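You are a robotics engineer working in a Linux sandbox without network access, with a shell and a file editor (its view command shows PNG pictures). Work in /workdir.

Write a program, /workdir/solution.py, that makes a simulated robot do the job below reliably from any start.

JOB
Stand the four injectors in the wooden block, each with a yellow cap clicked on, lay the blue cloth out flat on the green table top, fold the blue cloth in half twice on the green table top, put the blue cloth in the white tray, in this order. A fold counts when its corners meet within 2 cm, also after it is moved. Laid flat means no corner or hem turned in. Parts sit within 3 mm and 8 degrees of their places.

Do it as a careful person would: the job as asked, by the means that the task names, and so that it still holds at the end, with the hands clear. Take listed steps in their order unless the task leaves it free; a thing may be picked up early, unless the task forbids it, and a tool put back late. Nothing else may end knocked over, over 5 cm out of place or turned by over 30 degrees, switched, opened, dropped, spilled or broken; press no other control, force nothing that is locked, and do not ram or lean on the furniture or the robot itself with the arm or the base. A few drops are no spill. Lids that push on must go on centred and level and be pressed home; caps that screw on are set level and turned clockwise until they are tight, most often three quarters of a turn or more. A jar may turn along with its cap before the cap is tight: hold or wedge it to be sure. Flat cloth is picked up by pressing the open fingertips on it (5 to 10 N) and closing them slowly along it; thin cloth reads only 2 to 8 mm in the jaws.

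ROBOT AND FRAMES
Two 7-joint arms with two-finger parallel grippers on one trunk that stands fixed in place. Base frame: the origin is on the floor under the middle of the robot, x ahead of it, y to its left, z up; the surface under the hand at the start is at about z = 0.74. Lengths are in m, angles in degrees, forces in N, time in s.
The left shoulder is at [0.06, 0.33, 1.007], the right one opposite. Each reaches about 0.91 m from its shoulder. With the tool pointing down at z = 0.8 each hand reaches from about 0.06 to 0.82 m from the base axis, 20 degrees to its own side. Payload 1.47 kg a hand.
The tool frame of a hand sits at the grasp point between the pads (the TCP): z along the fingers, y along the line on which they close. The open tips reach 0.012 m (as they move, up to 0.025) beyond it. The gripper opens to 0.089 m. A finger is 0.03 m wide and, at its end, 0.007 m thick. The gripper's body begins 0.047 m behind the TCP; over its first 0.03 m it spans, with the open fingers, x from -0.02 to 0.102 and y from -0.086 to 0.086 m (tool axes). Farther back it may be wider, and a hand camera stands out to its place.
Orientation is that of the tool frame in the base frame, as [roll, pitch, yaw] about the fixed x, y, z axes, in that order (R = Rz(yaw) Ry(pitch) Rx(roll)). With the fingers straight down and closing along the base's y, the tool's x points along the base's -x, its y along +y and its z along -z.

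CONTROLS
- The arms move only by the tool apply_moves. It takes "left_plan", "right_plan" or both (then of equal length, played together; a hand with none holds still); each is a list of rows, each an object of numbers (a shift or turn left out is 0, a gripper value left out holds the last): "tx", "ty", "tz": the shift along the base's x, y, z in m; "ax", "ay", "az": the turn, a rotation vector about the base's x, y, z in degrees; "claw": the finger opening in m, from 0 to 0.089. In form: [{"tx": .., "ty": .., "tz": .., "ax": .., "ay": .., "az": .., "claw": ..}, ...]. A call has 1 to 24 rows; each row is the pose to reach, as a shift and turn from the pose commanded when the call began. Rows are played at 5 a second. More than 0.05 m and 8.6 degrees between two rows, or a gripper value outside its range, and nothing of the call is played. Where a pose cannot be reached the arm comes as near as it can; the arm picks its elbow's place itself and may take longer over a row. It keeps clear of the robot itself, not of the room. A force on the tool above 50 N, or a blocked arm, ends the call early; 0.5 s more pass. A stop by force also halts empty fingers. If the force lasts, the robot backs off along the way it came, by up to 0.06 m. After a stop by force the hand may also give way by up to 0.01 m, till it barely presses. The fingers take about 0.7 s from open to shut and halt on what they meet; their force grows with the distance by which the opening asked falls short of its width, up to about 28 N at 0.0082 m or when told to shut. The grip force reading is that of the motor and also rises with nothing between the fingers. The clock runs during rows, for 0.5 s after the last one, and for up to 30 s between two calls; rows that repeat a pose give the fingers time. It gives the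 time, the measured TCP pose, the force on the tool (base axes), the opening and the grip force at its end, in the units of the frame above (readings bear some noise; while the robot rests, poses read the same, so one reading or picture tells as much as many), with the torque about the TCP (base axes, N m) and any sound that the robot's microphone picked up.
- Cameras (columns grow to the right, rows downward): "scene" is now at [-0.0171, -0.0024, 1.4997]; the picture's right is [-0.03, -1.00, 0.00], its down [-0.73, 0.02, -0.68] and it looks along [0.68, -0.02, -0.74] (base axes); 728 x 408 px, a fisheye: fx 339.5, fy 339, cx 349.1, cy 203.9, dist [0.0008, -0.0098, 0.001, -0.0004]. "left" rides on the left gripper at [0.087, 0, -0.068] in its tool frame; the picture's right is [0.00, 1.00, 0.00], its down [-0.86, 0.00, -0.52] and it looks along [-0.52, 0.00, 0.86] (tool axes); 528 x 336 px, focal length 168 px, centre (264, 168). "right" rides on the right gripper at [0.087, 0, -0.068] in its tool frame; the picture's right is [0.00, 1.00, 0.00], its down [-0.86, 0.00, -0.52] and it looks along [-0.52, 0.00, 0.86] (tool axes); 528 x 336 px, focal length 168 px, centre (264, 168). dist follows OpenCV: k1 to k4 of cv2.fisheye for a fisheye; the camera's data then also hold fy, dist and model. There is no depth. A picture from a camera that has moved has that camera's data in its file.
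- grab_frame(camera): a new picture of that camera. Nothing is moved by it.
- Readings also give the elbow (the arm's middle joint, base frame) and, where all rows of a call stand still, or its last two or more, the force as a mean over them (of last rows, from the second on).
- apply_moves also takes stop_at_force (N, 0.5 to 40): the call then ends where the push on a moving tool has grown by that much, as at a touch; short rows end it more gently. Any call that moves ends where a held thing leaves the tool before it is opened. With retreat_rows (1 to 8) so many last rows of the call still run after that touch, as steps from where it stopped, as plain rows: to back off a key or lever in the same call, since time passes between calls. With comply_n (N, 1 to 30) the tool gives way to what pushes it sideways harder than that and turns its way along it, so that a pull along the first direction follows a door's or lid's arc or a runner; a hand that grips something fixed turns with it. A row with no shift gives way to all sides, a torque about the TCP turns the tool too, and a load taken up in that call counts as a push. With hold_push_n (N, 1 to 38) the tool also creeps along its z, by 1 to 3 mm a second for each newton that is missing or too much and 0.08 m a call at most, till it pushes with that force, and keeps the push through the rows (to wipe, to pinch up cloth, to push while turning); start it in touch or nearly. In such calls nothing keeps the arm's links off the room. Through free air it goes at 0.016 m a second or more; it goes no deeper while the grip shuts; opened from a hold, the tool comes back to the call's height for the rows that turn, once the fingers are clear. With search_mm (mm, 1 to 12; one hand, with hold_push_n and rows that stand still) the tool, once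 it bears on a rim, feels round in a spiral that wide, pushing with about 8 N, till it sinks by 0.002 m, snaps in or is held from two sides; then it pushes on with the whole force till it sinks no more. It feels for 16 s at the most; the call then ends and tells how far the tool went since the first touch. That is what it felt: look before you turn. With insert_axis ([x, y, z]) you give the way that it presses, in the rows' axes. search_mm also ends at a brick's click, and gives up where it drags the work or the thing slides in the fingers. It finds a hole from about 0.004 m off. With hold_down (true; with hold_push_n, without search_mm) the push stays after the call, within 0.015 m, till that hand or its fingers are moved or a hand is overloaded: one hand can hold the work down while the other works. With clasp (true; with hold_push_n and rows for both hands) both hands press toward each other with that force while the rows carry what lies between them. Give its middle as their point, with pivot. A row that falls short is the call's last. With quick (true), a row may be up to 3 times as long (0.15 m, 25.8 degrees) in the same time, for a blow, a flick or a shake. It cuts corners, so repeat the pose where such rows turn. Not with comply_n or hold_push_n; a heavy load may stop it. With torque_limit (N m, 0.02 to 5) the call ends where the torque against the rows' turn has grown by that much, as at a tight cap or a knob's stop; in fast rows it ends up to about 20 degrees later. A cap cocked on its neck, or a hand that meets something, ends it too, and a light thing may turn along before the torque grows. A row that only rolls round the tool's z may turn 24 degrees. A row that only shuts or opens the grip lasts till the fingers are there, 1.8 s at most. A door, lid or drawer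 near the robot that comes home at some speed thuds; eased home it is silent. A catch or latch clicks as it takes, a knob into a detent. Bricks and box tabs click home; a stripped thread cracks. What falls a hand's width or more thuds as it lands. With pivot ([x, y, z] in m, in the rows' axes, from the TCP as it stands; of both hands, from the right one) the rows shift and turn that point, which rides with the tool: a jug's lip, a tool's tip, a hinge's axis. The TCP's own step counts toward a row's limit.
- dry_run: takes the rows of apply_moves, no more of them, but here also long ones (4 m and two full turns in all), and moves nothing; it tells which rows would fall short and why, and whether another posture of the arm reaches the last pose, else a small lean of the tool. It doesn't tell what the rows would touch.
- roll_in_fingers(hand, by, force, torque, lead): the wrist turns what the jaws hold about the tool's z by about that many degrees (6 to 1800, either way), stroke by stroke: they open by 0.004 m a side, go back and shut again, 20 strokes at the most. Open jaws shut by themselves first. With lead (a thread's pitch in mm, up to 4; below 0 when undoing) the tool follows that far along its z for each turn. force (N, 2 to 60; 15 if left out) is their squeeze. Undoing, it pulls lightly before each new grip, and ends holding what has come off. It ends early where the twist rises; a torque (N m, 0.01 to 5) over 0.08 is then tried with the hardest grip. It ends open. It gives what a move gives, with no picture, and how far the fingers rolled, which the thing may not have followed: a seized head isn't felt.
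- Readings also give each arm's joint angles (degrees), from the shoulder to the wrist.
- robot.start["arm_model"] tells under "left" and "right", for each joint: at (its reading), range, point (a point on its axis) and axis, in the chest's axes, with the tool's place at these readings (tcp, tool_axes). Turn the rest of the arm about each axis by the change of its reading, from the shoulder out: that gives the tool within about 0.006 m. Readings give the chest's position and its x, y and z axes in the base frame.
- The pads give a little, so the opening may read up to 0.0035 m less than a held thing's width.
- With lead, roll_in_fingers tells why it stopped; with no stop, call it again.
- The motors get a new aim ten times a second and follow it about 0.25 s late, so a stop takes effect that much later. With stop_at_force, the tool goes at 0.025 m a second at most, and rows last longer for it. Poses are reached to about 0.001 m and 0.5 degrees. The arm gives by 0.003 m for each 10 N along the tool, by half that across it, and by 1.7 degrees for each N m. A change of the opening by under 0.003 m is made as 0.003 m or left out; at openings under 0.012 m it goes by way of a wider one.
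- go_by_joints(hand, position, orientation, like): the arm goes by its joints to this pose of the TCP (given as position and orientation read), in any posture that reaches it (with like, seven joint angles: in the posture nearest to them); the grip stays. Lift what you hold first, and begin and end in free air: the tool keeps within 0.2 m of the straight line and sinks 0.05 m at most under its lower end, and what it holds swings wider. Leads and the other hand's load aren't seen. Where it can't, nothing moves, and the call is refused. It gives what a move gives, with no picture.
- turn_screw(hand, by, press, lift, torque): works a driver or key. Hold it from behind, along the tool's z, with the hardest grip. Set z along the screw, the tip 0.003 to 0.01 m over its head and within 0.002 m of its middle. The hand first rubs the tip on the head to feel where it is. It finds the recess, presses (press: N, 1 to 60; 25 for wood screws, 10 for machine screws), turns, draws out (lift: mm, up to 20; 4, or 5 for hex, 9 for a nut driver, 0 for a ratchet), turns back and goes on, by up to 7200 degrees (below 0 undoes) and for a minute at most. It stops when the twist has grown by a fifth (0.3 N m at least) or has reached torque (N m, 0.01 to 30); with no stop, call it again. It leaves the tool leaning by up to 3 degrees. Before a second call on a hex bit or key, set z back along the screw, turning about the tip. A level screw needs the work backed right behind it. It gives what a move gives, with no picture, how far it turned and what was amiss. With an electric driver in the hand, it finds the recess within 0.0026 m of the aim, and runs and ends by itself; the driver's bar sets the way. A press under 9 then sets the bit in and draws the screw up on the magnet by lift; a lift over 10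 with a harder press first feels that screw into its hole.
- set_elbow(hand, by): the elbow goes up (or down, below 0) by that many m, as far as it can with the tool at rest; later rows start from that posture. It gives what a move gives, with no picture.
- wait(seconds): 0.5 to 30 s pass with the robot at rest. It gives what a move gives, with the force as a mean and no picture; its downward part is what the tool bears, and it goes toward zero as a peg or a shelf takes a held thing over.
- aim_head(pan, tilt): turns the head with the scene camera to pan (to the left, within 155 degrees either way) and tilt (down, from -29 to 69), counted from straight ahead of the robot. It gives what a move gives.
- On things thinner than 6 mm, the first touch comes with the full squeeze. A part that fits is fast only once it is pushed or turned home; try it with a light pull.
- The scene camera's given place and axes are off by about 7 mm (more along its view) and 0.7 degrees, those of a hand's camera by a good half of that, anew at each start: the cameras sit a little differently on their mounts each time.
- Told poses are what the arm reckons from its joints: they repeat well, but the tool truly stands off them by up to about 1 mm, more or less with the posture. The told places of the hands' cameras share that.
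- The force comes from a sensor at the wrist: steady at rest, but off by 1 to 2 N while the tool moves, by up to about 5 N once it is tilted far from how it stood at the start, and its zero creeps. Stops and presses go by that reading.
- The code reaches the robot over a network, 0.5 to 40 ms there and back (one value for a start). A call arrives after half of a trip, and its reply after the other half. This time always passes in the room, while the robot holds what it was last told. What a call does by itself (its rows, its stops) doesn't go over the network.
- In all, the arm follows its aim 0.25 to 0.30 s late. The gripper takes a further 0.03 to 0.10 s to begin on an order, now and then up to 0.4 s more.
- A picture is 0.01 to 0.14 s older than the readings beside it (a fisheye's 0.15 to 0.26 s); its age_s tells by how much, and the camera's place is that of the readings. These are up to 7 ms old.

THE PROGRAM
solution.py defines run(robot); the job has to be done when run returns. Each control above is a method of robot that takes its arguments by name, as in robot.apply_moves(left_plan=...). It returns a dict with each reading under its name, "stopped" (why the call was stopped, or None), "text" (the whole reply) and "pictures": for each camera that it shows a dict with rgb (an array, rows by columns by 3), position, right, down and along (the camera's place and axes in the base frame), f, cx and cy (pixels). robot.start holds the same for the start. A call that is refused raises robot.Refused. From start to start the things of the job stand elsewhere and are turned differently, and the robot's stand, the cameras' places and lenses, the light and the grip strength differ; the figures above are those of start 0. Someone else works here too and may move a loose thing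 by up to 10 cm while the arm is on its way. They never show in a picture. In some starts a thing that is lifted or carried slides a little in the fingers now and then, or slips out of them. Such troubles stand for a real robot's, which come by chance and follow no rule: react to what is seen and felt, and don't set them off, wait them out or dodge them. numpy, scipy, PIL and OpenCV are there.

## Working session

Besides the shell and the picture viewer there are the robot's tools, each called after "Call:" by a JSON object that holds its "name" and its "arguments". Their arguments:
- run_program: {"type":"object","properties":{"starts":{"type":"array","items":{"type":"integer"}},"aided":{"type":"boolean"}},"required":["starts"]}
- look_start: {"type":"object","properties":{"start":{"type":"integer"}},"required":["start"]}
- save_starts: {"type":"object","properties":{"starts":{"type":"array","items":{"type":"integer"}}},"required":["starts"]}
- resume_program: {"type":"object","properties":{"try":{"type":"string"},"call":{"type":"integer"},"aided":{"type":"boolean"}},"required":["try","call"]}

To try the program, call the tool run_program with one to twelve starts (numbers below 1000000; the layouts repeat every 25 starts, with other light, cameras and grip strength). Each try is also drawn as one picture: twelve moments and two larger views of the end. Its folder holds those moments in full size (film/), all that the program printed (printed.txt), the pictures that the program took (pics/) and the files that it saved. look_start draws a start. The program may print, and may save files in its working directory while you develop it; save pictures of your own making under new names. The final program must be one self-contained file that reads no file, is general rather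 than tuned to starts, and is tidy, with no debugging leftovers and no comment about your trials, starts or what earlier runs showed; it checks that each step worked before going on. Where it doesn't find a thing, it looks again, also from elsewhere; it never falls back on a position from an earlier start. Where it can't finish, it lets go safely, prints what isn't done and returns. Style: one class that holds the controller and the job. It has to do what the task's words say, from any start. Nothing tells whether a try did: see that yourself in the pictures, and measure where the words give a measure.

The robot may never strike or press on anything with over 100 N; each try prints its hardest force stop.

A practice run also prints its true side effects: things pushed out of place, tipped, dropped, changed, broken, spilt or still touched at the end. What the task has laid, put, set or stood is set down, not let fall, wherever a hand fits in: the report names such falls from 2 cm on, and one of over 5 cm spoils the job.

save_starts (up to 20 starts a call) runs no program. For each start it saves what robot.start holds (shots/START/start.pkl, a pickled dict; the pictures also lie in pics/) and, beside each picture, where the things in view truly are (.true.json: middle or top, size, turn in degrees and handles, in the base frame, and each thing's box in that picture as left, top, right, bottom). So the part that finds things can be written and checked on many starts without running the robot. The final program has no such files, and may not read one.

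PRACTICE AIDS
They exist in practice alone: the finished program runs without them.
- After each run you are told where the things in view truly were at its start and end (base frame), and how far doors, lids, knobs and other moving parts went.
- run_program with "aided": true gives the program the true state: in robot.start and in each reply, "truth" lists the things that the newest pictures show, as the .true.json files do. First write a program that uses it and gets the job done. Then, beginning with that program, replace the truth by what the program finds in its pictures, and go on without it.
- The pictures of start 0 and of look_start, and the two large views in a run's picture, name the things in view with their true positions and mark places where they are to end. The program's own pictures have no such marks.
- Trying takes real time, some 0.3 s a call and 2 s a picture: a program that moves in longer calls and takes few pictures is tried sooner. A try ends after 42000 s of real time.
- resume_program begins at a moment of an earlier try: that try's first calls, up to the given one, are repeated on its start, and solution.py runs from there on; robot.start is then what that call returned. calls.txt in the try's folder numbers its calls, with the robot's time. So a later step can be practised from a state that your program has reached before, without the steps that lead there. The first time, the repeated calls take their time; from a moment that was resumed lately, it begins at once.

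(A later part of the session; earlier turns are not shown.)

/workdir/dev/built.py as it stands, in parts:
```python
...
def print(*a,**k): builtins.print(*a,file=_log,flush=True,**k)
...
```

Call:
{"name": "run_program", "arguments": {"starts": [75,76,78,79,80,81,83,84,86,87,88,89], "aided": true}}

```text
start 75: the program ran to its end; ended at 539 s after 254 calls; force stops 0; side effects: none; picture: runs/037_start75/film.png
truly, at the start (base frame, m): tested injector middle [0.479, 0.44, 0.765], turned 80.0 degrees; tested injector middle [0.352, 0.429, 0.765], turned 96.0 degrees; tested injector middle [0.52, 0.402, 0.802], turned -90.0 degrees; tested injector middle [0.52, 0.356, 0.802], turned -90.0 degrees; yellow dust cap middle [0.3, 0.455, 0.759], turned 31.0 degrees; yellow dust cap middle [0.314, 0.287, 0.747], turned -14.0 degrees; yellow dust cap middle [0.359, 0.501, 0.759], turned -96.0 degrees; yellow dust cap middle [0.324, 0.373, 0.759], turned 127.0 degrees; blue cloth middle [0.406, -0.185, 0.763], its own corners [[0.502, -0.134, 0.741], [0.456, -0.232, 0.741], [0.359, -0.194, 0.801], [0.428, -0.095, 0.741]], 21% lying open; green table top top [0.62, 0.24, 0.74], turned -90.0 degrees; cloth tray top [0.719, 0.362, 0.744], turned -97.0 degrees; carrying block middle [0.422, 0.425, 0.777], turned -90.0 degrees; injector board middle [0.43, 0.425, 0.77], turned -90.0 degrees; red peg middle [0.635, -0.105, 0.746], turned -4.0 degrees; white tray middle [0.719, 0.362, 0.751], turned -97.0 degrees; yellow peg middle [0.635, -0.155, 0.746], turned 5.0 degrees
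truly, at the end (base frame, m): tested injector middle [0.479, 0.44, 0.765], turned 80.0 degrees; tested injector middle [0.352, 0.429, 0.765], turned 96.0 degrees; tested injector middle [0.52, 0.402, 0.802], turned -90.0 degrees; tested injector middle [0.52, 0.356, 0.802], turned -90.0 degrees; blue cloth middle [0.714, 0.362, 0.749], its own corners [[0.635, 0.291, 0.745], [0.626, 0.294, 0.747], [0.604, 0.351, 0.745], [0.624, 0.324, 0.747]], 29% lying open; green table top top [0.62, 0.24, 0.74], turned -90.0 degrees; cloth tray top [0.719, 0.362, 0.744], turned -97.0 degrees; white tray middle [0.719, 0.362, 0.751], turned -97.0 degrees; carrying block middle [0.422, 0.425, 0.777], turned -90.0 degrees; injector board middle [0.43, 0.425, 0.77], turned -90.0 degrees; folded orange t-shirt middle [0.744, 0.691, 0.769], turned -89.0 degrees; folded orange t-shirt middle [0.761, 0.696, 0.749], turned -91.0 degrees; orange t-shirt middle [0.413, 0.705, 0.783], its own corners (two of the hem, then the upper outer ends) [[0.294, 0.705, 0.749], [0.452, 0.721, 0.745], [0.314, 0.589, 0.756], [0.336, 0.786, 0.749]], the middle of its top edge [0.541, 0.634, 0.746], 14% lying open; laundry tray middle [0.42, 0.697, 0.762], turned -90.0 degrees

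start 76: the program ran to its end; ended at 384 s after 189 calls; force stops 0; side effects: none; picture: runs/037_start76/film.png
truly, at the start (base frame, m): tested injector middle [0.57, 0.344, 0.802], turned -90.0 degrees; tested injector middle [0.57, 0.298, 0.802], turned -90.0 degrees; tested injector middle [0.57, 0.252, 0.802], turned -90.0 degrees; tested injector middle [0.57, 0.206, 0.802], turned -90.0 degrees; yellow dust cap middle [0.528, 0.278, 0.759], turned -95.0 degrees; yellow dust cap middle [0.524, 0.373, 0.759], turned 161.0 degrees; yellow dust cap middle [0.529, 0.33, 0.759], turned 143.0 degrees; yellow dust cap middle [0.407, 0.355, 0.759], turned 63.0 degrees; blue cloth middle [0.413, -0.366, 0.757], its own corners [[0.519, -0.292, 0.741], [0.479, -0.402, 0.741], [0.343, -0.378, 0.741], [0.331, -0.285, 0.741]], 29% lying open; green table top top [0.67, 0.09, 0.74], turned -90.0 degrees; cloth tray top [0.74, 0.275, 0.744], turned -90.0 degrees; carrying block middle [0.472, 0.275, 0.777], turned -90.0 degrees; injector board middle [0.48, 0.275, 0.77], turned -90.0 degrees; orange t-shirt middle [0.463, 0.555, 0.783], its own corners (two of the hem, then the upper outer ends) [[0.344, 0.555, 0.749], [0.502, 0.571, 0.745], [0.364, 0.439, 0.756], [0.386, 0.636, 0.749]], the middle of its top edge [0.591, 0.484, 0.746], 14% lying open; white tray middle [0.74, 0.275, 0.751], turned -90.0 degrees; laundry tray middle [0.47, 0.547, 0.762], turned -90.0 degrees
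truly, at the end (base frame, m): tested injector middle [0.57, 0.344, 0.802], turned -90.0 degrees; tested injector middle [0.57, 0.298, 0.802], turned -90.0 degrees; tested injector middle [0.57, 0.252, 0.802], turned -90.0 degrees; tested injector middle [0.57, 0.206, 0.802], turned -90.0 degrees; blue cloth middle [0.736, 0.282, 0.749], its own corners [[0.68, 0.196, 0.747], [0.671, 0.196, 0.749], [0.669, 0.198, 0.754], [0.679, 0.203, 0.745]], 26% lying open; green table top top [0.67, 0.09, 0.74], turned -90.0 degrees; cloth tray top [0.74, 0.275, 0.744], turned -90.0 degrees; white tray middle [0.74, 0.275, 0.751], turned -90.0 degrees; carrying block middle [0.472, 0.275, 0.777], turned -90.0 degrees; injector board middle [0.48, 0.275, 0.77], turned -90.0 degrees; folded orange t-shirt middle [0.794, 0.542, 0.769], turned -89.0 degrees; folded orange t-shirt middle [0.811, 0.547, 0.749], turned -91.0 degrees; orange t-shirt middle [0.463, 0.555, 0.783], its own corners (two of the hem, then the upper outer ends) [[0.344, 0.555, 0.749], [0.502, 0.571, 0.745], [0.364, 0.439, 0.756], [0.386, 0.636, 0.749]], the middle of its top edge [0.591, 0.484, 0.746], 14% lying open; laundry tray middle [0.47, 0.547, 0.762], turned -90.0 degrees

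start 78: the program ran to its end; ended at 604 s after 276 calls; force stops 0; side effects: none; picture: runs/037_start78/film.png
truly, at the start (base frame, m): tested injector middle [0.525, 0.381, 0.784], turned -92.0 degrees; tested injector middle [0.354, 0.3, 0.765], turned 85.0 degrees; tested injector middle [0.52, 0.252, 0.802], turned -90.0 degrees; tested injector middle [0.478, 0.138, 0.753], turned -114.0 degrees; yellow dust cap middle [0.311, 0.306, 0.759], turned 75.0 degrees; yellow dust cap middle [0.28, 0.247, 0.749], turned 88.0 degrees; yellow dust cap middle [0.285, 0.384, 0.748], turned 47.0 degrees; yellow dust cap middle [0.306, 0.201, 0.759], turned -95.0 degrees; blue cloth middle [0.438, -0.409, 0.759], its own corners [[0.553, -0.391, 0.76], [0.475, -0.46, 0.741], [0.374, -0.438, 0.741], [0.451, -0.324, 0.744]], 23% lying open; green table top top [0.62, 0.09, 0.74], turned -90.0 degrees; cloth tray top [0.695, 0.215, 0.744], turned -92.0 degrees; carrying block middle [0.422, 0.275, 0.777], turned -90.0 degrees; injector board middle [0.43, 0.275, 0.77], turned -90.0 degrees; orange t-shirt middle [0.413, 0.557, 0.783], its own corners (two of the hem, then the upper outer ends) [[0.294, 0.556, 0.749], [0.452, 0.573, 0.745], [0.315, 0.44, 0.756], [0.335, 0.637, 0.749]], the middle of its top edge [0.542, 0.486, 0.746], 14% lying open
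truly, at the end (base frame, m): tested injector middle [0.525, 0.381, 0.784], turned -92.0 degrees; tested injector middle [0.354, 0.3, 0.765], turned 85.0 degrees; tested injector middle [0.52, 0.252, 0.802], turned -90.0 degrees; tested injector middle [0.478, 0.138, 0.753], turned -114.0 degrees; yellow dust cap middle [0.28, 0.247, 0.749], turned 88.0 degrees; yellow dust cap middle [0.285, 0.384, 0.748], turned 47.0 degrees; yellow dust cap middle [0.306, 0.201, 0.759], turned -95.0 degrees; blue cloth middle [0.699, 0.215, 0.748], its own corners [[0.604, 0.159, 0.755], [0.625, 0.148, 0.745], [0.628, 0.141, 0.745], [0.618, 0.142, 0.751]], 27% lying open; green table top top [0.62, 0.09, 0.74], turned -90.0 degrees; cloth tray top [0.695, 0.215, 0.744], turned -92.0 degrees; white tray middle [0.695, 0.215, 0.751], turned -92.0 degrees; carrying block middle [0.422, 0.275, 0.777], turned -90.0 degrees; injector board middle [0.43, 0.275, 0.77], turned -90.0 degrees; folded orange t-shirt middle [0.744, 0.541, 0.769], turned -89.0 degrees; folded orange t-shirt middle [0.761, 0.546, 0.749], turned -91.0 degrees

start 79: the program ran to its end; ended at 567 s after 264 calls; force stops 0; side effects: none; picture: runs/037_start79/film.png
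truly, at the start (base frame, m): tested injector middle [0.623, 0.387, 0.764], turned 27.0 degrees; tested injector middle [0.633, 0.459, 0.764], turned -16.0 degrees; tested injector middle [0.67, 0.352, 0.802], turned -90.0 degrees; tested injector middle [0.67, 0.306, 0.802], turned -90.0 degrees; yellow dust cap middle [0.485, 0.444, 0.759], turned -90.0 degrees; yellow dust cap middle [0.459, 0.243, 0.747], turned 0.0 degrees; yellow dust cap middle [0.487, 0.239, 0.747], turned 27.0 degrees; blue cloth middle [0.543, -0.251, 0.763], its own corners [[0.652, -0.252, 0.753], [0.571, -0.303, 0.741], [0.498, -0.261, 0.741], [0.58, -0.164, 0.742]], 22% lying open; green table top top [0.77, 0.19, 0.74], turned -90.0 degrees; cloth tray top [0.84, 0.375, 0.744], turned -90.0 degrees; carrying block middle [0.572, 0.375, 0.777], turned -90.0 degrees; injector board middle [0.58, 0.375, 0.77], turned -90.0 degrees
truly, at the end (base frame, m): tested injector middle [0.633, 0.459, 0.764], turned -16.0 degrees; tested injector middle [0.67, 0.352, 0.802], turned -90.0 degrees; tested injector middle [0.67, 0.306, 0.802], turned -90.0 degrees; yellow dust cap middle [0.677, 0.482, 0.749], turned 0.0 degrees; blue cloth middle [0.851, 0.385, 0.75], its own corners [[0.779, 0.29, 0.748], [0.847, 0.29, 0.753], [0.793, 0.31, 0.75], [0.777, 0.295, 0.745]], 29% lying open; green table top top [0.77, 0.19, 0.74], turned -90.0 degrees; cloth tray top [0.84, 0.375, 0.744], turned -90.0 degrees; white tray middle [0.84, 0.375, 0.751], turned -90.0 degrees; carrying block middle [0.572, 0.375, 0.777], turned -90.0 degrees; injector board middle [0.58, 0.375, 0.77], turned -90.0 degrees; folded orange t-shirt middle [0.894, 0.642, 0.769], turned -89.0 degrees; folded orange t-shirt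 middle [0.911, 0.647, 0.749], turned -92.0 degrees; orange t-shirt middle [0.563, 0.658, 0.783], its own corners (two of the hem, then the upper outer ends) [[0.444, 0.657, 0.749], [0.601, 0.674, 0.745], [0.465, 0.542, 0.756], [0.485, 0.739, 0.749]], the middle of its top edge [0.692, 0.587, 0.746], 14% lying open; laundry tray middle [0.57, 0.649, 0.762], turned -90.0 degrees

start 80: the program ran to its end; ended at 504 s after 239 calls; force stops 0; side effects: none; picture: runs/037_start80/film.png
truly, at the start (base frame, m): tested injector middle [0.57, 0.344, 0.802], turned -90.0 degrees; tested injector middle [0.57, 0.298, 0.802], turned -90.0 degrees; tested injector middle [0.57, 0.252, 0.802], turned -90.0 degrees; tested injector middle [0.57, 0.206, 0.802], turned -90.0 degrees; yellow dust cap middle [0.357, 0.352, 0.759], turned 44.0 degrees; yellow dust cap middle [0.392, 0.323, 0.759], turned -179.0 degrees; yellow dust cap middle [0.358, 0.251, 0.759], turned -65.0 degrees; yellow dust cap middle [0.534, 0.341, 0.759], turned -178.0 degrees; blue cloth middle [0.465, -0.365, 0.757], its own corners [[0.594, -0.367, 0.741], [0.509, -0.435, 0.741], [0.407, -0.371, 0.741], [0.472, -0.238, 0.741]], 30% lying open; green table top top [0.67, 0.09, 0.74], turned -90.0 degrees; cloth tray top [0.754, 0.264, 0.744], turned -95.0 degrees; orange t-shirt middle [0.463, 0.555, 0.783], its own corners (two of the hem, then the upper outer ends) [[0.344, 0.555, 0.749], [0.502, 0.571, 0.745], [0.364, 0.44, 0.756], [0.385, 0.636, 0.749]], the middle of its top edge [0.591, 0.484, 0.746], 14% lying open; laundry tray middle [0.47, 0.547, 0.762], turned -90.0 degrees
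truly, at the end (base frame, m): tested injector middle [0.57, 0.344, 0.802], turned -90.0 degrees; tested injector middle [0.57, 0.298, 0.802], turned -90.0 degrees; tested injector middle [0.57, 0.252, 0.802], turned -90.0 degrees; tested injector middle [0.57, 0.206, 0.802], turned -90.0 degrees; yellow dust cap middle [0.358, 0.251, 0.759], turned -65.0 degrees; blue cloth middle [0.76, 0.265, 0.748], its own corners [[0.679, 0.196, 0.746], [0.682, 0.199, 0.746], [0.685, 0.189, 0.748], [0.689, 0.185, 0.75]], 26% lying open; green table top top [0.67, 0.09, 0.74], turned -90.0 degrees; cloth tray top [0.754, 0.264, 0.744], turned -95.0 degrees; white tray middle [0.754, 0.264, 0.751], turned -95.0 degrees; carrying block middle [0.472, 0.275, 0.777], turned -90.0 degrees; injector board middle [0.48, 0.275, 0.77], turned -90.0 degrees; folded orange t-shirt middle [0.795, 0.546, 0.769], turned -89.0 degrees; folded orange t-shirt middle [0.811, 0.548, 0.749], turned -91.0 degrees; orange t-shirt middle [0.463, 0.555, 0.783], its own corners (two of the hem, then the upper outer ends) [[0.344, 0.555, 0.749], [0.502, 0.571, 0.745], [0.364, 0.44, 0.756], [0.385, 0.636, 0.749]], the middle of its top edge [0.591, 0.484, 0.746], 14% lying open; laundry tray middle [0.47, 0.547, 0.762], turned -90.0 degrees

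start 81: the program ran to its end; ended at 558 s after 253 calls; force stops 0; side effects: none; picture: runs/037_start81/film.png
truly, at the start (base frame, m): tested injector middle [0.283, 0.281, 0.765], turned 1.0 degrees; tested injector middle [0.47, 0.298, 0.802], turned -90.0 degrees; tested injector middle [0.431, 0.302, 0.765], turned -82.0 degrees; tested injector middle [0.29, 0.185, 0.764], turned 123.0 degrees; yellow dust cap middle [0.312, 0.333, 0.759], turned 59.0 degrees; yellow dust cap middle [0.48, 0.165, 0.747], turned -55.0 degrees; yellow dust cap middle [0.237, 0.203, 0.748], turned -90.0 degrees; yellow dust cap middle [0.251, 0.369, 0.759], turned -62.0 degrees; blue cloth middle [0.339, -0.38, 0.757], its own corners [[0.454, -0.371, 0.745], [0.395, -0.428, 0.741], [0.295, -0.392, 0.741], [0.236, -0.297, 0.741]], 29% lying open; green table top top [0.57, 0.09, 0.74], turned -90.0 degrees; cloth tray top [0.658, 0.263, 0.744], turned -88.0 degrees; carrying block middle [0.372, 0.275, 0.777], turned -90.0 degrees; injector board middle [0.38, 0.275, 0.77], turned -90.0 degrees; white tray middle [0.658, 0.263, 0.751], turned -88.0 degrees; red peg middle [0.585, -0.255, 0.746], turned -4.0 degrees; orange t-shirt middle [0.363, 0.555, 0.783], its own corners (two of the hem, then the upper outer ends) [[0.244, 0.555, 0.749], [0.402, 0.571, 0.745], [0.264, 0.439, 0.756], [0.285, 0.636, 0.749]], the middle of its top edge [0.491, 0.484, 0.746], 14% lying open
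truly, at the end (base frame, m): tested injector middle [0.283, 0.281, 0.765], turned 1.0 degrees; tested injector middle [0.47, 0.298, 0.802], turned -90.0 degrees; tested injector middle [0.431, 0.302, 0.765], turned -82.0 degrees; tested injector middle [0.29, 0.185, 0.764], turned 123.0 degrees; yellow dust cap middle [0.48, 0.165, 0.747], turned -55.0 degrees; yellow dust cap middle [0.237, 0.203, 0.748], turned -90.0 degrees; yellow dust cap middle [0.251, 0.369, 0.759], turned -62.0 degrees; blue cloth middle [0.656, 0.262, 0.748], its own corners [[0.585, 0.184, 0.746], [0.589, 0.182, 0.747], [0.586, 0.18, 0.748], [0.583, 0.189, 0.745]], 26% lying open; green table top top [0.57, 0.09, 0.74], turned -90.0 degrees; cloth tray top [0.658, 0.263, 0.744], turned -88.0 degrees; white tray middle [0.658, 0.263, 0.751], turned -88.0 degrees; carrying block middle [0.372, 0.275, 0.777], turned -90.0 degrees; injector board middle [0.38, 0.275, 0.77], turned -90.0 degrees; folded orange t-shirt middle [0.694, 0.542, 0.769], turned -89.0 degrees; folded orange t-shirt middle [0.711, 0.547, 0.749], turned -91.0 degrees; orange t-shirt middle [0.363, 0.555, 0.783], its own corners (two of the hem, then the upper outer ends) [[0.244, 0.555, 0.749], [0.402, 0.571, 0.745], [0.264, 0.439, 0.756], [0.285, 0.636, 0.749]], the middle of its top edge [0.491, 0.484, 0.746], 14% lying open

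start 83: the program ran to its end; ended at 1184 s after 560 calls; force stops 0; side effects: wiper is still touched; picture: runs/037_start83/film.png
truly, at the start (base frame, m): tested injector middle [0.498, 0.36, 0.765], turned 11.0 degrees; tested injector middle [0.67, 0.348, 0.802], turned -90.0 degrees; tested injector middle [0.67, 0.302, 0.802], turned -90.0 degrees; tested injector middle [0.67, 0.256, 0.802], turned -90.0 degrees; yellow dust cap middle [0.45, 0.322, 0.759], turned -179.0 degrees; yellow dust cap middle [0.485, 0.238, 0.759], turned 19.0 degrees; yellow dust cap middle [0.436, 0.252, 0.747], turned -178.0 degrees; blue cloth middle [0.559, -0.361, 0.761], its own corners [[0.61, -0.28, 0.741], [0.6, -0.404, 0.741], [0.507, -0.378, 0.741], [0.596, -0.277, 0.748]], 20% lying open; green table top top [0.77, 0.14, 0.74], turned -90.0 degrees; cloth tray top [0.84, 0.325, 0.744], turned -90.0 degrees; orange t-shirt middle [0.563, 0.605, 0.783], its own corners (two of the hem, then the upper outer ends) [[0.444, 0.605, 0.749], [0.602, 0.621, 0.745], [0.464, 0.489, 0.756], [0.486, 0.686, 0.749]], the middle of its top edge [0.691, 0.534, 0.746], 14% lying open; laundry tray middle [0.57, 0.597, 0.762], turned -90.0 degrees
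truly, at the end (base frame, m): tested injector middle [0.498, 0.36, 0.765], turned 11.0 degrees; tested injector middle [0.67, 0.348, 0.802], turned -90.0 degrees; tested injector middle [0.67, 0.302, 0.802], turned -90.0 degrees; tested injector middle [0.67, 0.256, 0.802], turned -90.0 degrees; yellow dust cap middle [0.623, 0.33, 0.759], turned 81.0 degrees; yellow dust cap middle [0.45, 0.322, 0.759], turned -179.0 degrees; yellow dust cap middle [0.485, 0.238, 0.759], turned 19.0 degrees; yellow dust cap middle [0.436, 0.252, 0.747], turned -178.0 degrees; blue cloth middle [0.631, -0.062, 0.874], its own corners [[0.653, -0.192, 0.747], [0.637, 0.075, 0.745], [0.698, 0.079, 0.958], [0.641, -0.175, 0.949]], 16% lying open; green table top top [0.77, 0.14, 0.74], turned -90.0 degrees; cloth tray top [0.84, 0.325, 0.744], turned -90.0 degrees; red peg middle [0.785, -0.205, 0.746], turned -4.0 degrees; yellow peg middle [0.785, -0.255, 0.746], turned 5.0 degrees; peg tin middle [0.895, -0.225, 0.755], turned 0.0 degrees; carrying block middle [0.572, 0.325, 0.777], turned -90.0 degrees; injector board middle [0.58, 0.325, 0.77], turned -90.0 degrees

start 84: the program ran to its end; ended at 775 s after 356 calls; force stops 0; side effects: none; picture: runs/037_start84/film.png
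truly, at the start (base frame, m): tested injector middle [0.52, 0.344, 0.802], turned -90.0 degrees; tested injector middle [0.52, 0.298, 0.802], turned -90.0 degrees; tested injector middle [0.52, 0.252, 0.802], turned -90.0 degrees; tested injector middle [0.52, 0.17, 0.785], turned -100.0 degrees; yellow dust cap middle [0.335, 0.344, 0.759], turned -90.0 degrees; yellow dust cap middle [0.477, 0.356, 0.759], turned -26.0 degrees; yellow dust cap middle [0.304, 0.135, 0.747], turned -175.0 degrees; yellow dust cap middle [0.357, 0.18, 0.759], turned 144.0 degrees; blue cloth middle [0.413, -0.423, 0.763], its own corners [[0.505, -0.391, 0.745], [0.453, -0.479, 0.741], [0.362, -0.435, 0.741], [0.448, -0.338, 0.741]], 21% lying open; green table top top [0.62, 0.09, 0.74], turned -90.0 degrees; cloth tray top [0.732, 0.18, 0.744], turned -112.0 degrees; carrying block middle [0.422, 0.275, 0.777], turned -90.0 degrees; injector board middle [0.43, 0.275, 0.77], turned -90.0 degrees; red peg middle [0.635, -0.255, 0.746], turned -4.0 degrees; yellow peg middle [0.635, -0.305, 0.746], turned 5.0 degrees; white tray middle [0.732, 0.18, 0.751], turned -112.0 degrees
truly, at the end (base frame, m): tested injector middle [0.52, 0.344, 0.802], turned -90.0 degrees; tested injector middle [0.52, 0.298, 0.802], turned -90.0 degrees; tested injector middle [0.52, 0.252, 0.802], turned -90.0 degrees; tested injector middle [0.52, 0.17, 0.785], turned -100.0 degrees; yellow dust cap middle [0.304, 0.135, 0.747], turned -175.0 degrees; blue cloth middle [0.738, 0.175, 0.748], its own corners [[0.649, 0.115, 0.75], [0.649, 0.126, 0.745], [0.649, 0.117, 0.745], [0.652, 0.113, 0.749]], 26% lying open; green table top top [0.62, 0.09, 0.74], turned -90.0 degrees; cloth tray top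 [0.732, 0.18, 0.744], turned -112.0 degrees; white tray middle [0.732, 0.18, 0.751], turned -112.0 degrees; carrying block middle [0.422, 0.275, 0.777], turned -90.0 degrees; injector board middle [0.43, 0.275, 0.77], turned -90.0 degrees; folded orange t-shirt middle [0.743, 0.541, 0.769], turned -89.0 degrees; red peg middle [0.635, -0.255, 0.746], turned -4.0 degrees; folded orange t-shirt middle [0.76, 0.546, 0.749], turned -91.0 degrees

start 86: the program ran to its end; ended at 589 s after 290 calls; force stops 0; side effects: none; picture: runs/037_start86/film.png
truly, at the start (base frame, m): tested injector middle [0.677, 0.341, 0.752], turned 91.0 degrees; tested injector middle [0.67, 0.248, 0.802], turned -90.0 degrees; tested injector middle [0.67, 0.202, 0.802], turned -90.0 degrees; tested injector middle [0.67, 0.156, 0.802], turned -90.0 degrees; yellow dust cap middle [0.447, 0.177, 0.759], turned 176.0 degrees; yellow dust cap middle [0.49, 0.166, 0.759], turned 89.0 degrees; yellow dust cap middle [0.461, 0.332, 0.748], turned -179.0 degrees; blue cloth middle [0.591, -0.407, 0.761], its own corners [[0.66, -0.324, 0.754], [0.65, -0.444, 0.741], [0.528, -0.422, 0.741], [0.621, -0.36, 0.777]], 20% lying open; green table top top [0.77, 0.04, 0.74], turned -90.0 degrees; cloth tray top [0.87, 0.183, 0.744], turned -102.0 degrees; orange t-shirt middle [0.563, 0.509, 0.783], its own corners (two of the hem, then the upper outer ends) [[0.444, 0.508, 0.749], [0.601, 0.526, 0.745], [0.467, 0.391, 0.757], [0.484, 0.589, 0.749]], the middle of its top edge [0.692, 0.44, 0.746], 14% lying open; laundry tray middle [0.57, 0.501, 0.762], turned -89.0 degrees
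truly, at the end (base frame, m): tested injector middle [0.677, 0.341, 0.752], turned 91.0 degrees; tested injector middle [0.67, 0.248, 0.802], turned -90.0 degrees; tested injector middle [0.67, 0.202, 0.802], turned -90.0 degrees; tested injector middle [0.67, 0.156, 0.802], turned -90.0 degrees; blue cloth middle [0.881, 0.214, 0.754], its own corners [[0.809, 0.194, 0.746], [0.806, 0.201, 0.747], [0.805, 0.23, 0.745], [0.816, 0.193, 0.745]], 18% lying open; green table top top [0.77, 0.04, 0.74], turned -90.0 degrees; cloth tray top [0.87, 0.183, 0.744], turned -102.0 degrees; white tray middle [0.87, 0.183, 0.751], turned -102.0 degrees; carrying block middle [0.572, 0.225, 0.777], turned -90.0 degrees; injector board middle [0.58, 0.225, 0.77], turned -90.0 degrees; folded orange t-shirt middle [0.893, 0.493, 0.769], turned -89.0 degrees; folded orange t-shirt middle [0.91, 0.496, 0.749], turned -91.0 degrees; laundry tray middle [0.57, 0.501, 0.762], turned -89.0 degrees; orange t-shirt middle [0.562, 0.51, 0.782], its own corners (two of the hem, then the upper outer ends) [[0.444, 0.508, 0.749], [0.601, 0.526, 0.745], [0.467, 0.391, 0.757], [0.484, 0.589, 0.749]], the middle of its top edge [0.692, 0.44, 0.746], 14% lying open

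start 87: the program ran to its end; ended at 496 s after 230 calls; force stops 0; side effects: none; picture: runs/037_start87/film.png
truly, at the start (base frame, m): tested injector middle [0.52, 0.394, 0.802], turned -90.0 degrees; tested injector middle [0.481, 0.396, 0.764], turned -161.0 degrees; tested injector middle [0.461, 0.345, 0.764], turned 0.0 degrees; tested injector middle [0.479, 0.264, 0.781], turned -53.0 degrees; yellow dust cap middle [0.346, 0.268, 0.759], turned -115.0 degrees; yellow dust cap middle [0.331, 0.433, 0.748], turned 0.0 degrees; yellow dust cap middle [0.31, 0.193, 0.747], turned -105.0 degrees; yellow dust cap middle [0.372, 0.409, 0.759], turned -101.0 degrees; blue cloth middle [0.448, -0.339, 0.76], its own corners [[0.555, -0.309, 0.747], [0.512, -0.403, 0.741], [0.357, -0.345, 0.741], [0.446, -0.255, 0.748]], 24% lying open; green table top top [0.62, 0.14, 0.74], turned -90.0 degrees; cloth tray top [0.723, 0.309, 0.744], turned -85.0 degrees; carrying block middle [0.418, 0.325, 0.777], turned -91.0 degrees; injector board middle [0.43, 0.325, 0.77], turned -90.0 degrees; red peg middle [0.635, -0.205, 0.746], turned -4.0 degrees
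truly, at the end (base frame, m): tested injector middle [0.52, 0.394, 0.802], turned -90.0 degrees; tested injector middle [0.481, 0.396, 0.764], turned -161.0 degrees; tested injector middle [0.461, 0.345, 0.764], turned 0.0 degrees; tested injector middle [0.479, 0.264, 0.781], turned -53.0 degrees; yellow dust cap middle [0.31, 0.193, 0.747], turned -105.0 degrees; blue cloth middle [0.723, 0.308, 0.748], its own corners [[0.647, 0.23, 0.75], [0.671, 0.215, 0.747], [0.649, 0.231, 0.751], [0.651, 0.238, 0.745]], 26% lying open; green table top top [0.62, 0.14, 0.74], turned -90.0 degrees; cloth tray top [0.723, 0.309, 0.744], turned -85.0 degrees; white tray middle [0.723, 0.309, 0.751], turned -85.0 degrees; injector board middle [0.43, 0.325, 0.77], turned -90.0 degrees; carrying block middle [0.418, 0.325, 0.777], turned -91.0 degrees; folded orange t-shirt middle [0.743, 0.593, 0.769], turned -89.0 degrees; folded orange t-shirt middle [0.761, 0.597, 0.749], turned -91.0 degrees; orange t-shirt middle [0.413, 0.605, 0.783], its own corners (two of the hem, then the upper outer ends) [[0.294, 0.605, 0.749], [0.452, 0.621, 0.745], [0.314, 0.49, 0.756], [0.335, 0.686, 0.749]], the middle of its top edge [0.541, 0.534, 0.746], 14% lying open; laundry tray middle [0.42, 0.597, 0.762], turned -90.0 degrees

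start 88: the program ran to its end; ended at 544 s after 254 calls; force stops 0; side effects: none; picture: runs/037_start88/film.png
truly, at the start (base frame, m): tested injector middle [0.67, 0.294, 0.802], turned -90.0 degrees; tested injector middle [0.67, 0.248, 0.802], turned -90.0 degrees; tested injector middle [0.67, 0.202, 0.802], turned -90.0 degrees; tested injector middle [0.67, 0.156, 0.802], turned -90.0 degrees; yellow dust cap middle [0.464, 0.317, 0.759], turned 75.0 degrees; yellow dust cap middle [0.458, 0.233, 0.759], turned 136.0 degrees; yellow dust cap middle [0.469, 0.177, 0.759], turned 54.0 degrees; blue cloth middle [0.558, -0.399, 0.757], its own corners [[0.683, -0.403, 0.741], [0.604, -0.473, 0.741], [0.48, -0.414, 0.741], [0.51, -0.272, 0.741]], 37% lying open; green table top top [0.77, 0.04, 0.74], turned -90.0 degrees; cloth tray top [0.871, 0.193, 0.744], turned -87.0 degrees; orange t-shirt middle [0.563, 0.505, 0.783], its own corners (two of the hem, then the upper outer ends) [[0.444, 0.505, 0.749], [0.602, 0.521, 0.745], [0.464, 0.39, 0.756], [0.485, 0.586, 0.749]], the middle of its top edge [0.691, 0.434, 0.746], 14% lying open; laundry tray middle [0.57, 0.497, 0.762], turned -90.0 degrees
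truly, at the end (base frame, m): tested injector middle [0.67, 0.294, 0.802], turned -90.0 degrees; tested injector middle [0.67, 0.248, 0.802], turned -90.0 degrees; tested injector middle [0.67, 0.202, 0.802], turned -90.0 degrees; tested injector middle [0.67, 0.156, 0.802], turned -90.0 degrees; blue cloth middle [0.848, 0.189, 0.748], its own corners [[0.777, 0.109, 0.747], [0.775, 0.114, 0.749], [0.771, 0.118, 0.745], [0.778, 0.111, 0.746]], 27% lying open; green table top top [0.77, 0.04, 0.74], turned -90.0 degrees; cloth tray top [0.871, 0.193, 0.744], turned -87.0 degrees; white tray middle [0.871, 0.193, 0.751], turned -87.0 degrees; carrying block middle [0.572, 0.225, 0.777], turned -90.0 degrees; injector board middle [0.58, 0.225, 0.77], turned -90.0 degrees; folded orange t-shirt middle [0.893, 0.491, 0.769], turned -89.0 degrees; folded orange t-shirt middle [0.91, 0.496, 0.749], turned -91.0 degrees; orange t-shirt middle [0.563, 0.505, 0.783], its own corners (two of the hem, then the upper outer ends) [[0.444, 0.505, 0.749], [0.602, 0.521, 0.745], [0.464, 0.39, 0.756], [0.485, 0.586, 0.749]], the middle of its top edge [0.691, 0.434, 0.746], 14% lying open; laundry tray middle [0.57, 0.497, 0.762], turned -90.0 degrees

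start 89: the program ran to its end; ended at 830 s after 390 calls; force stops 0; side effects: none; picture: runs/037_start89/film.png
truly, at the start (base frame, m): tested injector middle [0.57, 0.344, 0.802], turned -90.0 degrees; tested injector middle [0.398, 0.389, 0.753], turned -93.0 degrees; tested injector middle [0.539, 0.275, 0.764], turned 29.0 degrees; tested injector middle [0.541, 0.331, 0.764], turned -121.0 degrees; yellow dust cap middle [0.396, 0.32, 0.759], turned -52.0 degrees; yellow dust cap middle [0.352, 0.303, 0.759], turned -93.0 degrees; yellow dust cap middle [0.385, 0.252, 0.759], turned -90.0 degrees; blue cloth middle [0.466, -0.377, 0.759], its own corners [[0.584, -0.356, 0.76], [0.52, -0.441, 0.741], [0.421, -0.38, 0.741], [0.467, -0.29, 0.756]], 25% lying open; green table top top [0.67, 0.09, 0.74], turned -90.0 degrees; cloth tray top [0.77, 0.208, 0.744], turned -103.0 degrees; carrying block middle [0.469, 0.275, 0.777], turned -90.0 degrees; injector board middle [0.48, 0.275, 0.77], turned -90.0 degrees; orange t-shirt middle [0.463, 0.556, 0.783], its own corners (two of the hem, then the upper outer ends) [[0.344, 0.556, 0.749], [0.502, 0.572, 0.745], [0.364, 0.44, 0.756], [0.386, 0.637, 0.749]], the middle of its top edge [0.591, 0.484, 0.746], 14% lying open; laundry tray middle [0.47, 0.548, 0.762], turned -90.0 degrees
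truly, at the end (base frame, m): tested injector middle [0.57, 0.344, 0.802], turned -90.0 degrees; tested injector middle [0.398, 0.389, 0.753], turned -93.0 degrees; tested injector middle [0.539, 0.275, 0.764], turned 29.0 degrees; tested injector middle [0.541, 0.331, 0.764], turned -121.0 degrees; blue cloth middle [0.782, 0.212, 0.749], its own corners [[0.698, 0.15, 0.745], [0.71, 0.146, 0.746], [0.709, 0.137, 0.749], [0.713, 0.133, 0.759]], 26% lying open; green table top top [0.67, 0.09, 0.74], turned -90.0 degrees; cloth tray top [0.77, 0.208, 0.744], turned -103.0 degrees; white tray middle [0.77, 0.208, 0.751], turned -103.0 degrees; carrying block middle [0.469, 0.275, 0.777], turned -90.0 degrees; injector board middle [0.48, 0.275, 0.77], turned -90.0 degrees; folded orange t-shirt middle [0.793, 0.541, 0.769], turned -89.0 degrees; folded orange t-shirt middle [0.81, 0.546, 0.749], turned -91.0 degrees
```

```bash
cd /workdir; cat > fo.sh <<'E'
#!/bin/bash
# one-line-per-stage summary of cloth runs
python3 - "$@" <<'PY'
import sys,re,glob,numpy as np
for d in sorted(glob.glob('/workdir/runs/'+sys.argv[1]+'*')):
    L=[re.sub(r'array|np.float64','',l.rstrip()) for l in open(d+'/log.txt')]; out=d.split('start')[-1]+':'; stage=0; on=0
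    for i,l in enumerate(L):
        K=np.array([[int(x) for x in k] for k in re.findall(r'\((-?\d+),(-?\d+),(-?\d+)\)',l)]); nx=L[i+1] if i+1<len(L) else ''
        if 'CLOTH' in l: on=1
        if not on: continue
        rel=lambda:' '.join('%d,%d'%tuple(k[:2]-K[0,:2]) for k in K[1:])
        if 'CLOTH' in l:
            w=l.split()
            if nx.startswith('  flat'): out+=' %s:%.0f/%.0f'%(w[0][1:],float(w[3])*100,float(nx.split()[1])*1000)
            elif nx.startswith('mis1'): out+='\n   F1 %s m%.0f'%(w[0],float(nx.split()[1])*1000)+(' %s %s'%((K[3]-K[0])[:2],(K[2]-K[1])[:2]) if len(K) else '')
            else: out+=' | %s %s %s'%(w[0],w[3],re.sub(r'(\.\d{3})\d+',r'\1',nx)[:44])+(' SP%.0f (%s) top%s'%(max(np.linalg.norm(a-b) for a in K for b in K),rel(),w[5][2:]) if len(K) else '')
        elif ' pinch ' in l: out+=' P'+','.join(h[0]+str(round(float(x)*1e4)) for h,x in re.findall(r"'(left|right)': \(.*?, -?\d+, ([\d.]+)\)",l))
        elif ' drag ' in l: out+=' d'
        elif 'hang2' in l and len(K): out+=' hang(%s z%s)'%(rel(),K[:,2])
        elif l.startswith('  fold2'): out+=' '+' '.join(l.split()[1:4])
        elif l.startswith('  retake'): w=l.split(); out+='\n   R s%s t%s w%s'%(w[1],w[2],w[5])
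        elif 'STOP' in l: out+=' LOST' if 'left the tool' in l else ' STOP['+l[-70:]+']'
        elif 'TEXT' in l: out+=' !'+('reach' if 'stretched' in l else l.split('TEXT')[1][:110])
        elif 'Error' in l or 'Trouble' in l or 'ot done' in l: out+=' '+l[:90]
    print(re.sub(r' +',' ',out).replace('[ ','['))
PY
E
chmod +x fo.sh; ./fo.sh 037
```

```text
75: 75:21/158 d ! right hand out of reach, approached as far as the arm can: row 1 ! right hand out of reach, approached as far as the arm can: row 1 90:32/151 ! right hand out of reach, approached as far as the arm can: row 1 d ! right hand out of reach, approached as far as the arm can: row 1 ! right hand out of reach, approached as far as the arm can: row 1 107:53/99 d ! right hand out of reach, approached as far as the arm can: row 1 122:56/99 ! right hand out of reach, approached as far as the arm can: row 1 d ! right hand out of reach, approached as far as the arm can: row 1 138:60/91 d ! right hand out of reach, approached as far as the arm can: row 1 153:55/101 Pl25,r21 ! right hand out of reach, approached as far as the arm can: row 1 180:94/22 d 194:102/9 Pl25,r25
 F1 #212 m7 [-6 0] [-2 1] left 11 0.05 Pl36,r120 Pr40 hang(-8,-13 -21,-9 -15,2 z[23 30 51 46]) ! right hand out of reach, approached as far as the arm can: row 1 | #242 0.285 mis2 0.013 SP36 (-10,3 -24,25 -14,33) top765
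 R s8 t0 w0.0021 | #254 0.305 tray [-0.113 -0.100] [0.090 0.107] SP68 (-9,3 -31,60 -11,33) top771
76: 73:29/134 d 87:75/57 Pl24,r19 114:99/14 d 128:103/7 Pl24,r24 ! right hand out of reach, approached as far as the arm can: row 1
 F1 #147 m5 [0 2] [-2 1] right 18 0.05 Pr19,l55 Pr48 hang(-10,-11 -11,-15 2,7 z[4 3 10 8]) ! right hand out of reach, approached as far as the arm can: row 1 | #177 0.268 mis2 0.014 SP19 (-9,-5 -13,-2 -3,13) top765
 R s0 t0 w0.0041 | #189 0.279 tray [-0.095 -0.080] [0.092 0.093] SP14 (-9,0 -11,2 -1,7) top775
78: 74:23/157 d ! right hand out of reach, approached as far as the arm can: row 1 89:61/104 ! right hand out of reach, approached as far as the arm can: row 1 d 104:63/73 d 118:77/82 d 132:77/100 ! left hand out of reach, approached as far as the arm can: row 1 d 147:78/88 Pl24,r36 173:75/74 Pl28,r24 ! left hand out of reach, approached as far as the arm can: row 1 200:94/18 d 216:101/8 Pl24,r24 ! right hand out of reach, approached as far as the arm can: row 1
 F1 #235 m8 [2 0] [2 -1] right 18 0.05 Pr40,l100 Pl68 hang(25,49 20,24 11,13 z[74 46 43 45]) | #264 0.281 mis2 0.017 SP34 (17,-2 22,-23 11,-20) top766
 R s0 t0 w0.0024 | #276 0.289 tray [-0.09 -0.088] [0.092 0.086] SP32 (21,-11 24,-18 14,-17) top767
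79: 76:21/166 d 89:48/113 ! right hand out of reach, approached as far as the arm can: row 1 d ! right hand out of reach, approached as far as the arm can: row 1 ! right hand out of reach, approached as far as the arm can: row 1 106:47/97 d 120:64/78 ! right hand out of reach, approached as far as the arm can: row 1 d ! right hand out of reach, approached as far as the arm can: row 1 136:63/79 d ! right hand out of reach, approached as far as the arm can: row 1 151:66/55 Pl27,r27 180:94/18 d 194:101/11 d ! right hand out of reach, approached as far as the arm can: row 1 209:102/7 Pl27,r27 ! right hand out of reach, approached as far as the arm can: row 1
 F1 #228 m7 [-2 0] [-3 0] left 11 -0.07 Pl31,r44 hang(62,-23 12,-1 -3,8 z[19 1 38 27]) ! right hand out of reach, approached as far as the arm can: row 1 | #251 0.279 mis2 0.023 SP73 (56,-31 7,5 -4,11) top77
 R s16 t20 w0.002 ! left hand out of reach, approached as far as the arm can: row 1 | #264 0.310 tray [-0.087 -0.085] [0.119 0.110] SP71 (68,0 14,20 -2,5) top775
80: 73:29/124 d 86:73/112 d 100:77/62 Pl24,r9 Pr35 133:73/79 Pl29,r29 158:90/22 d 172:99/20 d 186:103/6 Pl24,r24
 F1 #204 m7 [2 -4] [1 2] right 18 0.05 Pr40,l40 hang(4,14 7,-3 10,-5 z[17 13 8 4]) ! right hand out of reach, approached as far as the arm can: row 1 | #227 0.271 mis2 0.006 SP20 (2,6 6,-7 11,-11) top761
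 R s8 t0 w0.0024 | #239 0.277 tray [-0.074 -0.085] [0.094 0.09 ] SP16 (3,3 6,-7 10,-11) top764
81: 75:30/135 ! right hand out of reach, approached as far as the arm can: row 1 d ! right hand out of reach, approached as far as the arm can: row 1 91:52/82 d 107:62/154 d 121:77/84 d ! right hand out of reach, approached as far as the arm can: row 1 138:86/82 d ! right hand out of reach, approached as far as the arm can: row 1 153:92/54 d ! right hand out of reach, approached as far as the arm can: row 1 170:93/31 d 184:90/32 d 200:101/8 Pl24,r24 ! right hand out of reach, approached as far as the arm can: row 1
 F1 #219 m7 [-7 1] [-8 -1] right 18 0.05 Pr36,l52 hang(6,-2 -2,-4 2,7 z[4 5 9 7]) | #241 0.263 mis2 0.007 SP15 (4,-2 -1,-3 -4,10) top757
 R s0 t0 w0.0028 | #253 0.277 tray [-0.084 -0.083] [0.084 0.084] SP10 (4,-2 1,-4 -2,5) top766
83: 75:20/160 d 89:32/133 ! right hand out of reach, approached as far as the arm can: row 1 d ! right hand out of reach, approached as far as the arm can: row 1 105:56/70 d ! right hand out of reach, approached as far as the arm can: row 1 120:70/59 ! right hand out of reach, approached as far as the arm can: row 1 d ! right hand out of reach, approached as far as the arm can: row 1 ! right hand out of reach, approached as far as the arm can: row 1 137:74/75 d 151:79/63 Pl26,r0 Pr26 ! right hand out of reach, approached as far as the arm can: row 1 ! right hand out of reach, approached as far as the arm can: row 1 187:85/42 ! right hand out of reach, approached as far as the arm can: row 1 Pl29,r29 ! right hand out of reach, approached as far as the arm can: row 1 215:84/36 ! right hand out of reach, approached as far as the arm can: row 1 d ! right hand out of reach, approached as far as the arm can: row 1 ! right hand out of reach, approached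 as far as the arm can: row 1 232:84/29 d ! right hand out of reach, approached as far as the arm can: row 1 247:82/33 ! right hand out of reach, approached as far as the arm can: row 1 d ! right hand out of reach, approached as far as the arm can: row 1 ! right hand out of reach, approached as far as the arm can: row 1 264:80/26 ! right hand out of reach, approached as far as the arm can: row 1 Pl0,r32 ! left hand out of reach, approached as far as the arm can: row 5 (row 5: the arm would meet the other arm; sho ! left hand out of reach, approached as far as the arm can: row 3 (row 3: the arm would meet the other arm; sho Pl19 ! right hand out of reach, approached as far as the arm can: row 1 300:81/30 ! right hand out of reach, approached as far as the arm can: row 1 Pl26,r19 ! right hand out of reach, approached as far as the arm can: row 1 ! right hand out of reach, approached as far as the arm can: row 1 327:84/28 ! right hand out of reach, approached as far as the arm can: row 1 LOST Pl0,r26 ! left hand out of reach, approached as far as the arm can: row 6 (row 6: the arm would meet the other arm; sho Pl26 ! right hand out of reach, approached as far as the arm can: row 1 363:81/26 ! left hand out of reach, approached as far as the arm can: row 1 LOST Pl29,r0 ! right hand out of reach, approached as far as the arm can: row 6 (row 6: the arm would meet the other arm; sh Pr96 ! right hand out of reach, approached as far as the arm can: row 6 (row 6: the arm would meet the other arm; sh Pr29 ! right hand out of reach, approached as far as the arm can: row 1 ! right hand out of reach, approached as far as the arm can: row 1 409:78/46 d ! right hand out of reach, approached as far as the arm can: row 1 424:74/42 ! right hand out of reach, approached as far as the arm can: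 row 1 Pl35,r32 ! right hand out of reach, approached as far as the arm can: row 1 452:78/47 d ! right hand out of reach, approached as far as the arm can: row 1 467:79/36 ! right hand out of reach, approached as far as the arm can: row 1 d ! right hand out of reach, approached as far as the arm can: row 1 ! right hand out of reach, approached as far as the arm can: row 1 484:76/25 d ! right hand out of reach, approached as far as the arm can: row 1 499:75/51 ! right hand out of reach, approached as far as the arm can: row 1 Pl35,r29 ! right hand out of reach, approached as far as the arm can: row 1 527:77/34 d ! right hand out of reach, approached as far as the arm can: row 1 542:80/29 ! right hand out of reach, approached as far as the arm can: row 1 Pl35,r112 ! right hand out of reach, approached as far as the arm can: row 1 Pr48 if s.n>s.limit: raise RuntimeError('call limit') RuntimeError: call limit
84: 74:21/152 d ! right hand out of reach, approached as far as the arm can: row 1 89:32/113 d 103:58/161 d ! right hand out of reach, approached as far as the arm can: row 1 118:59/115 d 132:77/99 Pl27,r20 165:78/137 Pl24,r27 191:92/24 d 207:96/37 d 221:92/34 d 237:98/36 d 251:92/32 LOST Pl0,r24 Pl24 ! left hand out of reach, approached as far as the arm can: row 1 287:95/18 d 303:104/6 Pl27,r27 ! right hand out of reach, approached as far as the arm can: row 1
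 F1 #322 m7 [3 4] [2 3] right 18 0.05 Pr36,l65 hang(4,17 3,15 10,10 z[9 7 1 3]) | #344 0.276 mis2 0.007 SP18 (-2,13 0,1 4,-3) top756
 R s12 t0 w0.002 | #356 0.277 tray [-0.082 -0.094] [0.105 0.093] SP14 (0,11 0,2 3,-2) top759
86: 76:20/152 d 89:39/103 d 103:67/80 d ! right hand out of reach, approached as far as the arm can: row 1 ! right hand out of reach, approached as far as the arm can: row 1 119:68/96 ! right hand out of reach, approached as far as the arm can: row 1 d ! right hand out of reach, approached as far as the arm can: row 1 ! right hand out of reach, approached as far as the arm can: row 1 136:82/63 ! right hand out of reach, approached as far as the arm can: row 1 Pl23,r23 ! right hand out of reach, approached as far as the arm can: row 1 166:82/47 ! right hand out of reach, approached as far as the arm can: row 1 Pl27,r23 ! left hand out of reach, approached as far as the arm can: row 1 ! right hand out of reach, approached as far as the arm can: row 1 195:93/16 d ! right hand out of reach, approached as far as the arm can: row 1 210:101/14 ! right hand out of reach, approached as far as the arm can: row 1 d ! right hand out of reach, approached as far as the arm can: row 1 ! right hand out of reach, approached as far as the arm can: row 1 227:102/10 ! right hand out of reach, approached as far as the arm can: row 1 Pl23,r23 ! right hand out of reach, approached as far as the arm can: row 1 ! right hand out of reach, approached as far as the arm can: row 1 ! left hand out of reach, approached as far as the arm can: row 1
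 F1 #249 m5 [-3 313] [0 311] right 11 -0.03 ! right hand out of reach, approached as far as the arm can: row 1 ! left hand out of reach, approached as far as the arm can: row 1 Pr61,l34 ! left hand out of reach, approached as far as the arm can: row 4 (row 4: the arm would meet the other arm; sho hang(-10,-14 -10,8 5,8 z[7 32 19 5]) ! left hand out of reach, approached as far as the arm can: row 3 (row 3: the arm would meet the other arm; sho ! left hand out of reach, approached as far as the arm can: row 3 (row 3: the arm would meet the other arm; sho ! right hand out of reach, approached as far as the arm can: row 1 | #274 0.193 mis2 0.067 SP56 (-5,12 -15,54 7,4) top778 ! right hand out of reach, approached as far as the arm can: row 1
 R s44 t0 w0.003 ! left hand out of reach, approached as far as the arm can: row 1 ! left hand out of reach, approached as far as the arm can: row 1 | #290 0.191 tray [-0.079 -0.026] [0.094 0.096] SP39 (-3,7 -4,36 7,-1) top775
87: 73:24/137 d 87:64/98 d 101:54/121 d 115:75/71 Pl29,r0 Pr29 150:94/25 d 164:101/12 d 178:103/10 Pl29,r29
 F1 #196 m5 [-3 -1] [-1 1] left 18 -0.03 Pl32,r72 hang(31,-33 3,-25 18,22 z[26 5 31 29]) | #218 0.276 mis2 0.011 SP35 (23,-25 3,-7 9,7) top759
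 R s0 t0 w0.002 | #230 0.283 tray [-0.081 -0.088] [0.086 0.084] SP31 (24,-15 2,1 4,8) top772
88: 75:37/105 d 88:76/152 ! right hand out of reach, approached as far as the arm can: row 1 ! left hand out of reach, approached as far as the arm can: row 1 d ! right hand out of reach, approached as far as the arm can: row 1 106:69/99 d ! right hand out of reach, approached as far as the arm can: row 1 121:78/64 ! right hand out of reach, approached as far as the arm can: row 1 d 136:86/75 Pl4,r27 Pl27 170:95/22 d 184:102/14 d 198:103/8 Pl27,r27 ! right hand out of reach, approached as far as the arm can: row 1
 F1 #217 m5 [-1 315] [0 315] right 11 -0.03 ! right hand out of reach, approached as far as the arm can: row 1 ! left hand out of reach, approached as far as the arm can: row 1 Pr40,l61 hang(-9,1 -3,25 1,22 z[5 23 8 3]) | #241 0.273 mis2 0.009 SP15 (-2,8 -5,14 3,4) top761
 R s24 t6 w0.0032 ! left hand out of reach, approached as far as the arm can: row 1 | #254 0.276 tray [-0.102 -0.084] [0.063 0.084] SP11 (-2,5 -6,9 1,2) top76
89: 73:25/138 d 86:36/94 d 100:77/75 d 114:84/77 d 128:84/103 Pl23,r23 163:68/121 d 177:68/113 d 191:71/122 Pl19,r27 223:67/105 d 237:70/90 d 251:74/58 Pl23,r19 ! left hand out of reach, approached as far as the arm can: row 1 278:94/40 d ! left hand out of reach, approached as far as the arm can: row 1 293:97/18 ! left hand out of reach, approached as far as the arm can: row 1 d ! left hand out of reach, approached as far as the arm can: row 1 ! left hand out of reach, approached as far as the arm can: row 1 310:98/19 d ! left hand out of reach, approached as far as the arm can: row 1 325:102/9 Pl23,r23 ! left hand out of reach, approached as far as the arm can: row 1 ! left hand out of reach, approached as far as the arm can: row 1
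 F1 #345 m8 [9 -4] [1 -1] right 18 0.05 Pr19,l23 Pr65,l57 hang(30,14 15,14 17,-3 z[47 23 20 25]) ! left hand out of reach, approached as far as the arm can: row 1 | #376 0.272 mis2 0.017 SP25 (17,-3 14,-12 15,-16) top773
 R s12 t6 w0.0019 ! left hand out of reach, approached as far as the arm can: row 1 ! left hand out of reach, approached as far as the arm can: row 1 | #390 0.282 tray [-0.079 -0.088] [0.107 0.099] SP27 (12,-4 11,-13 15,-17) top775
```

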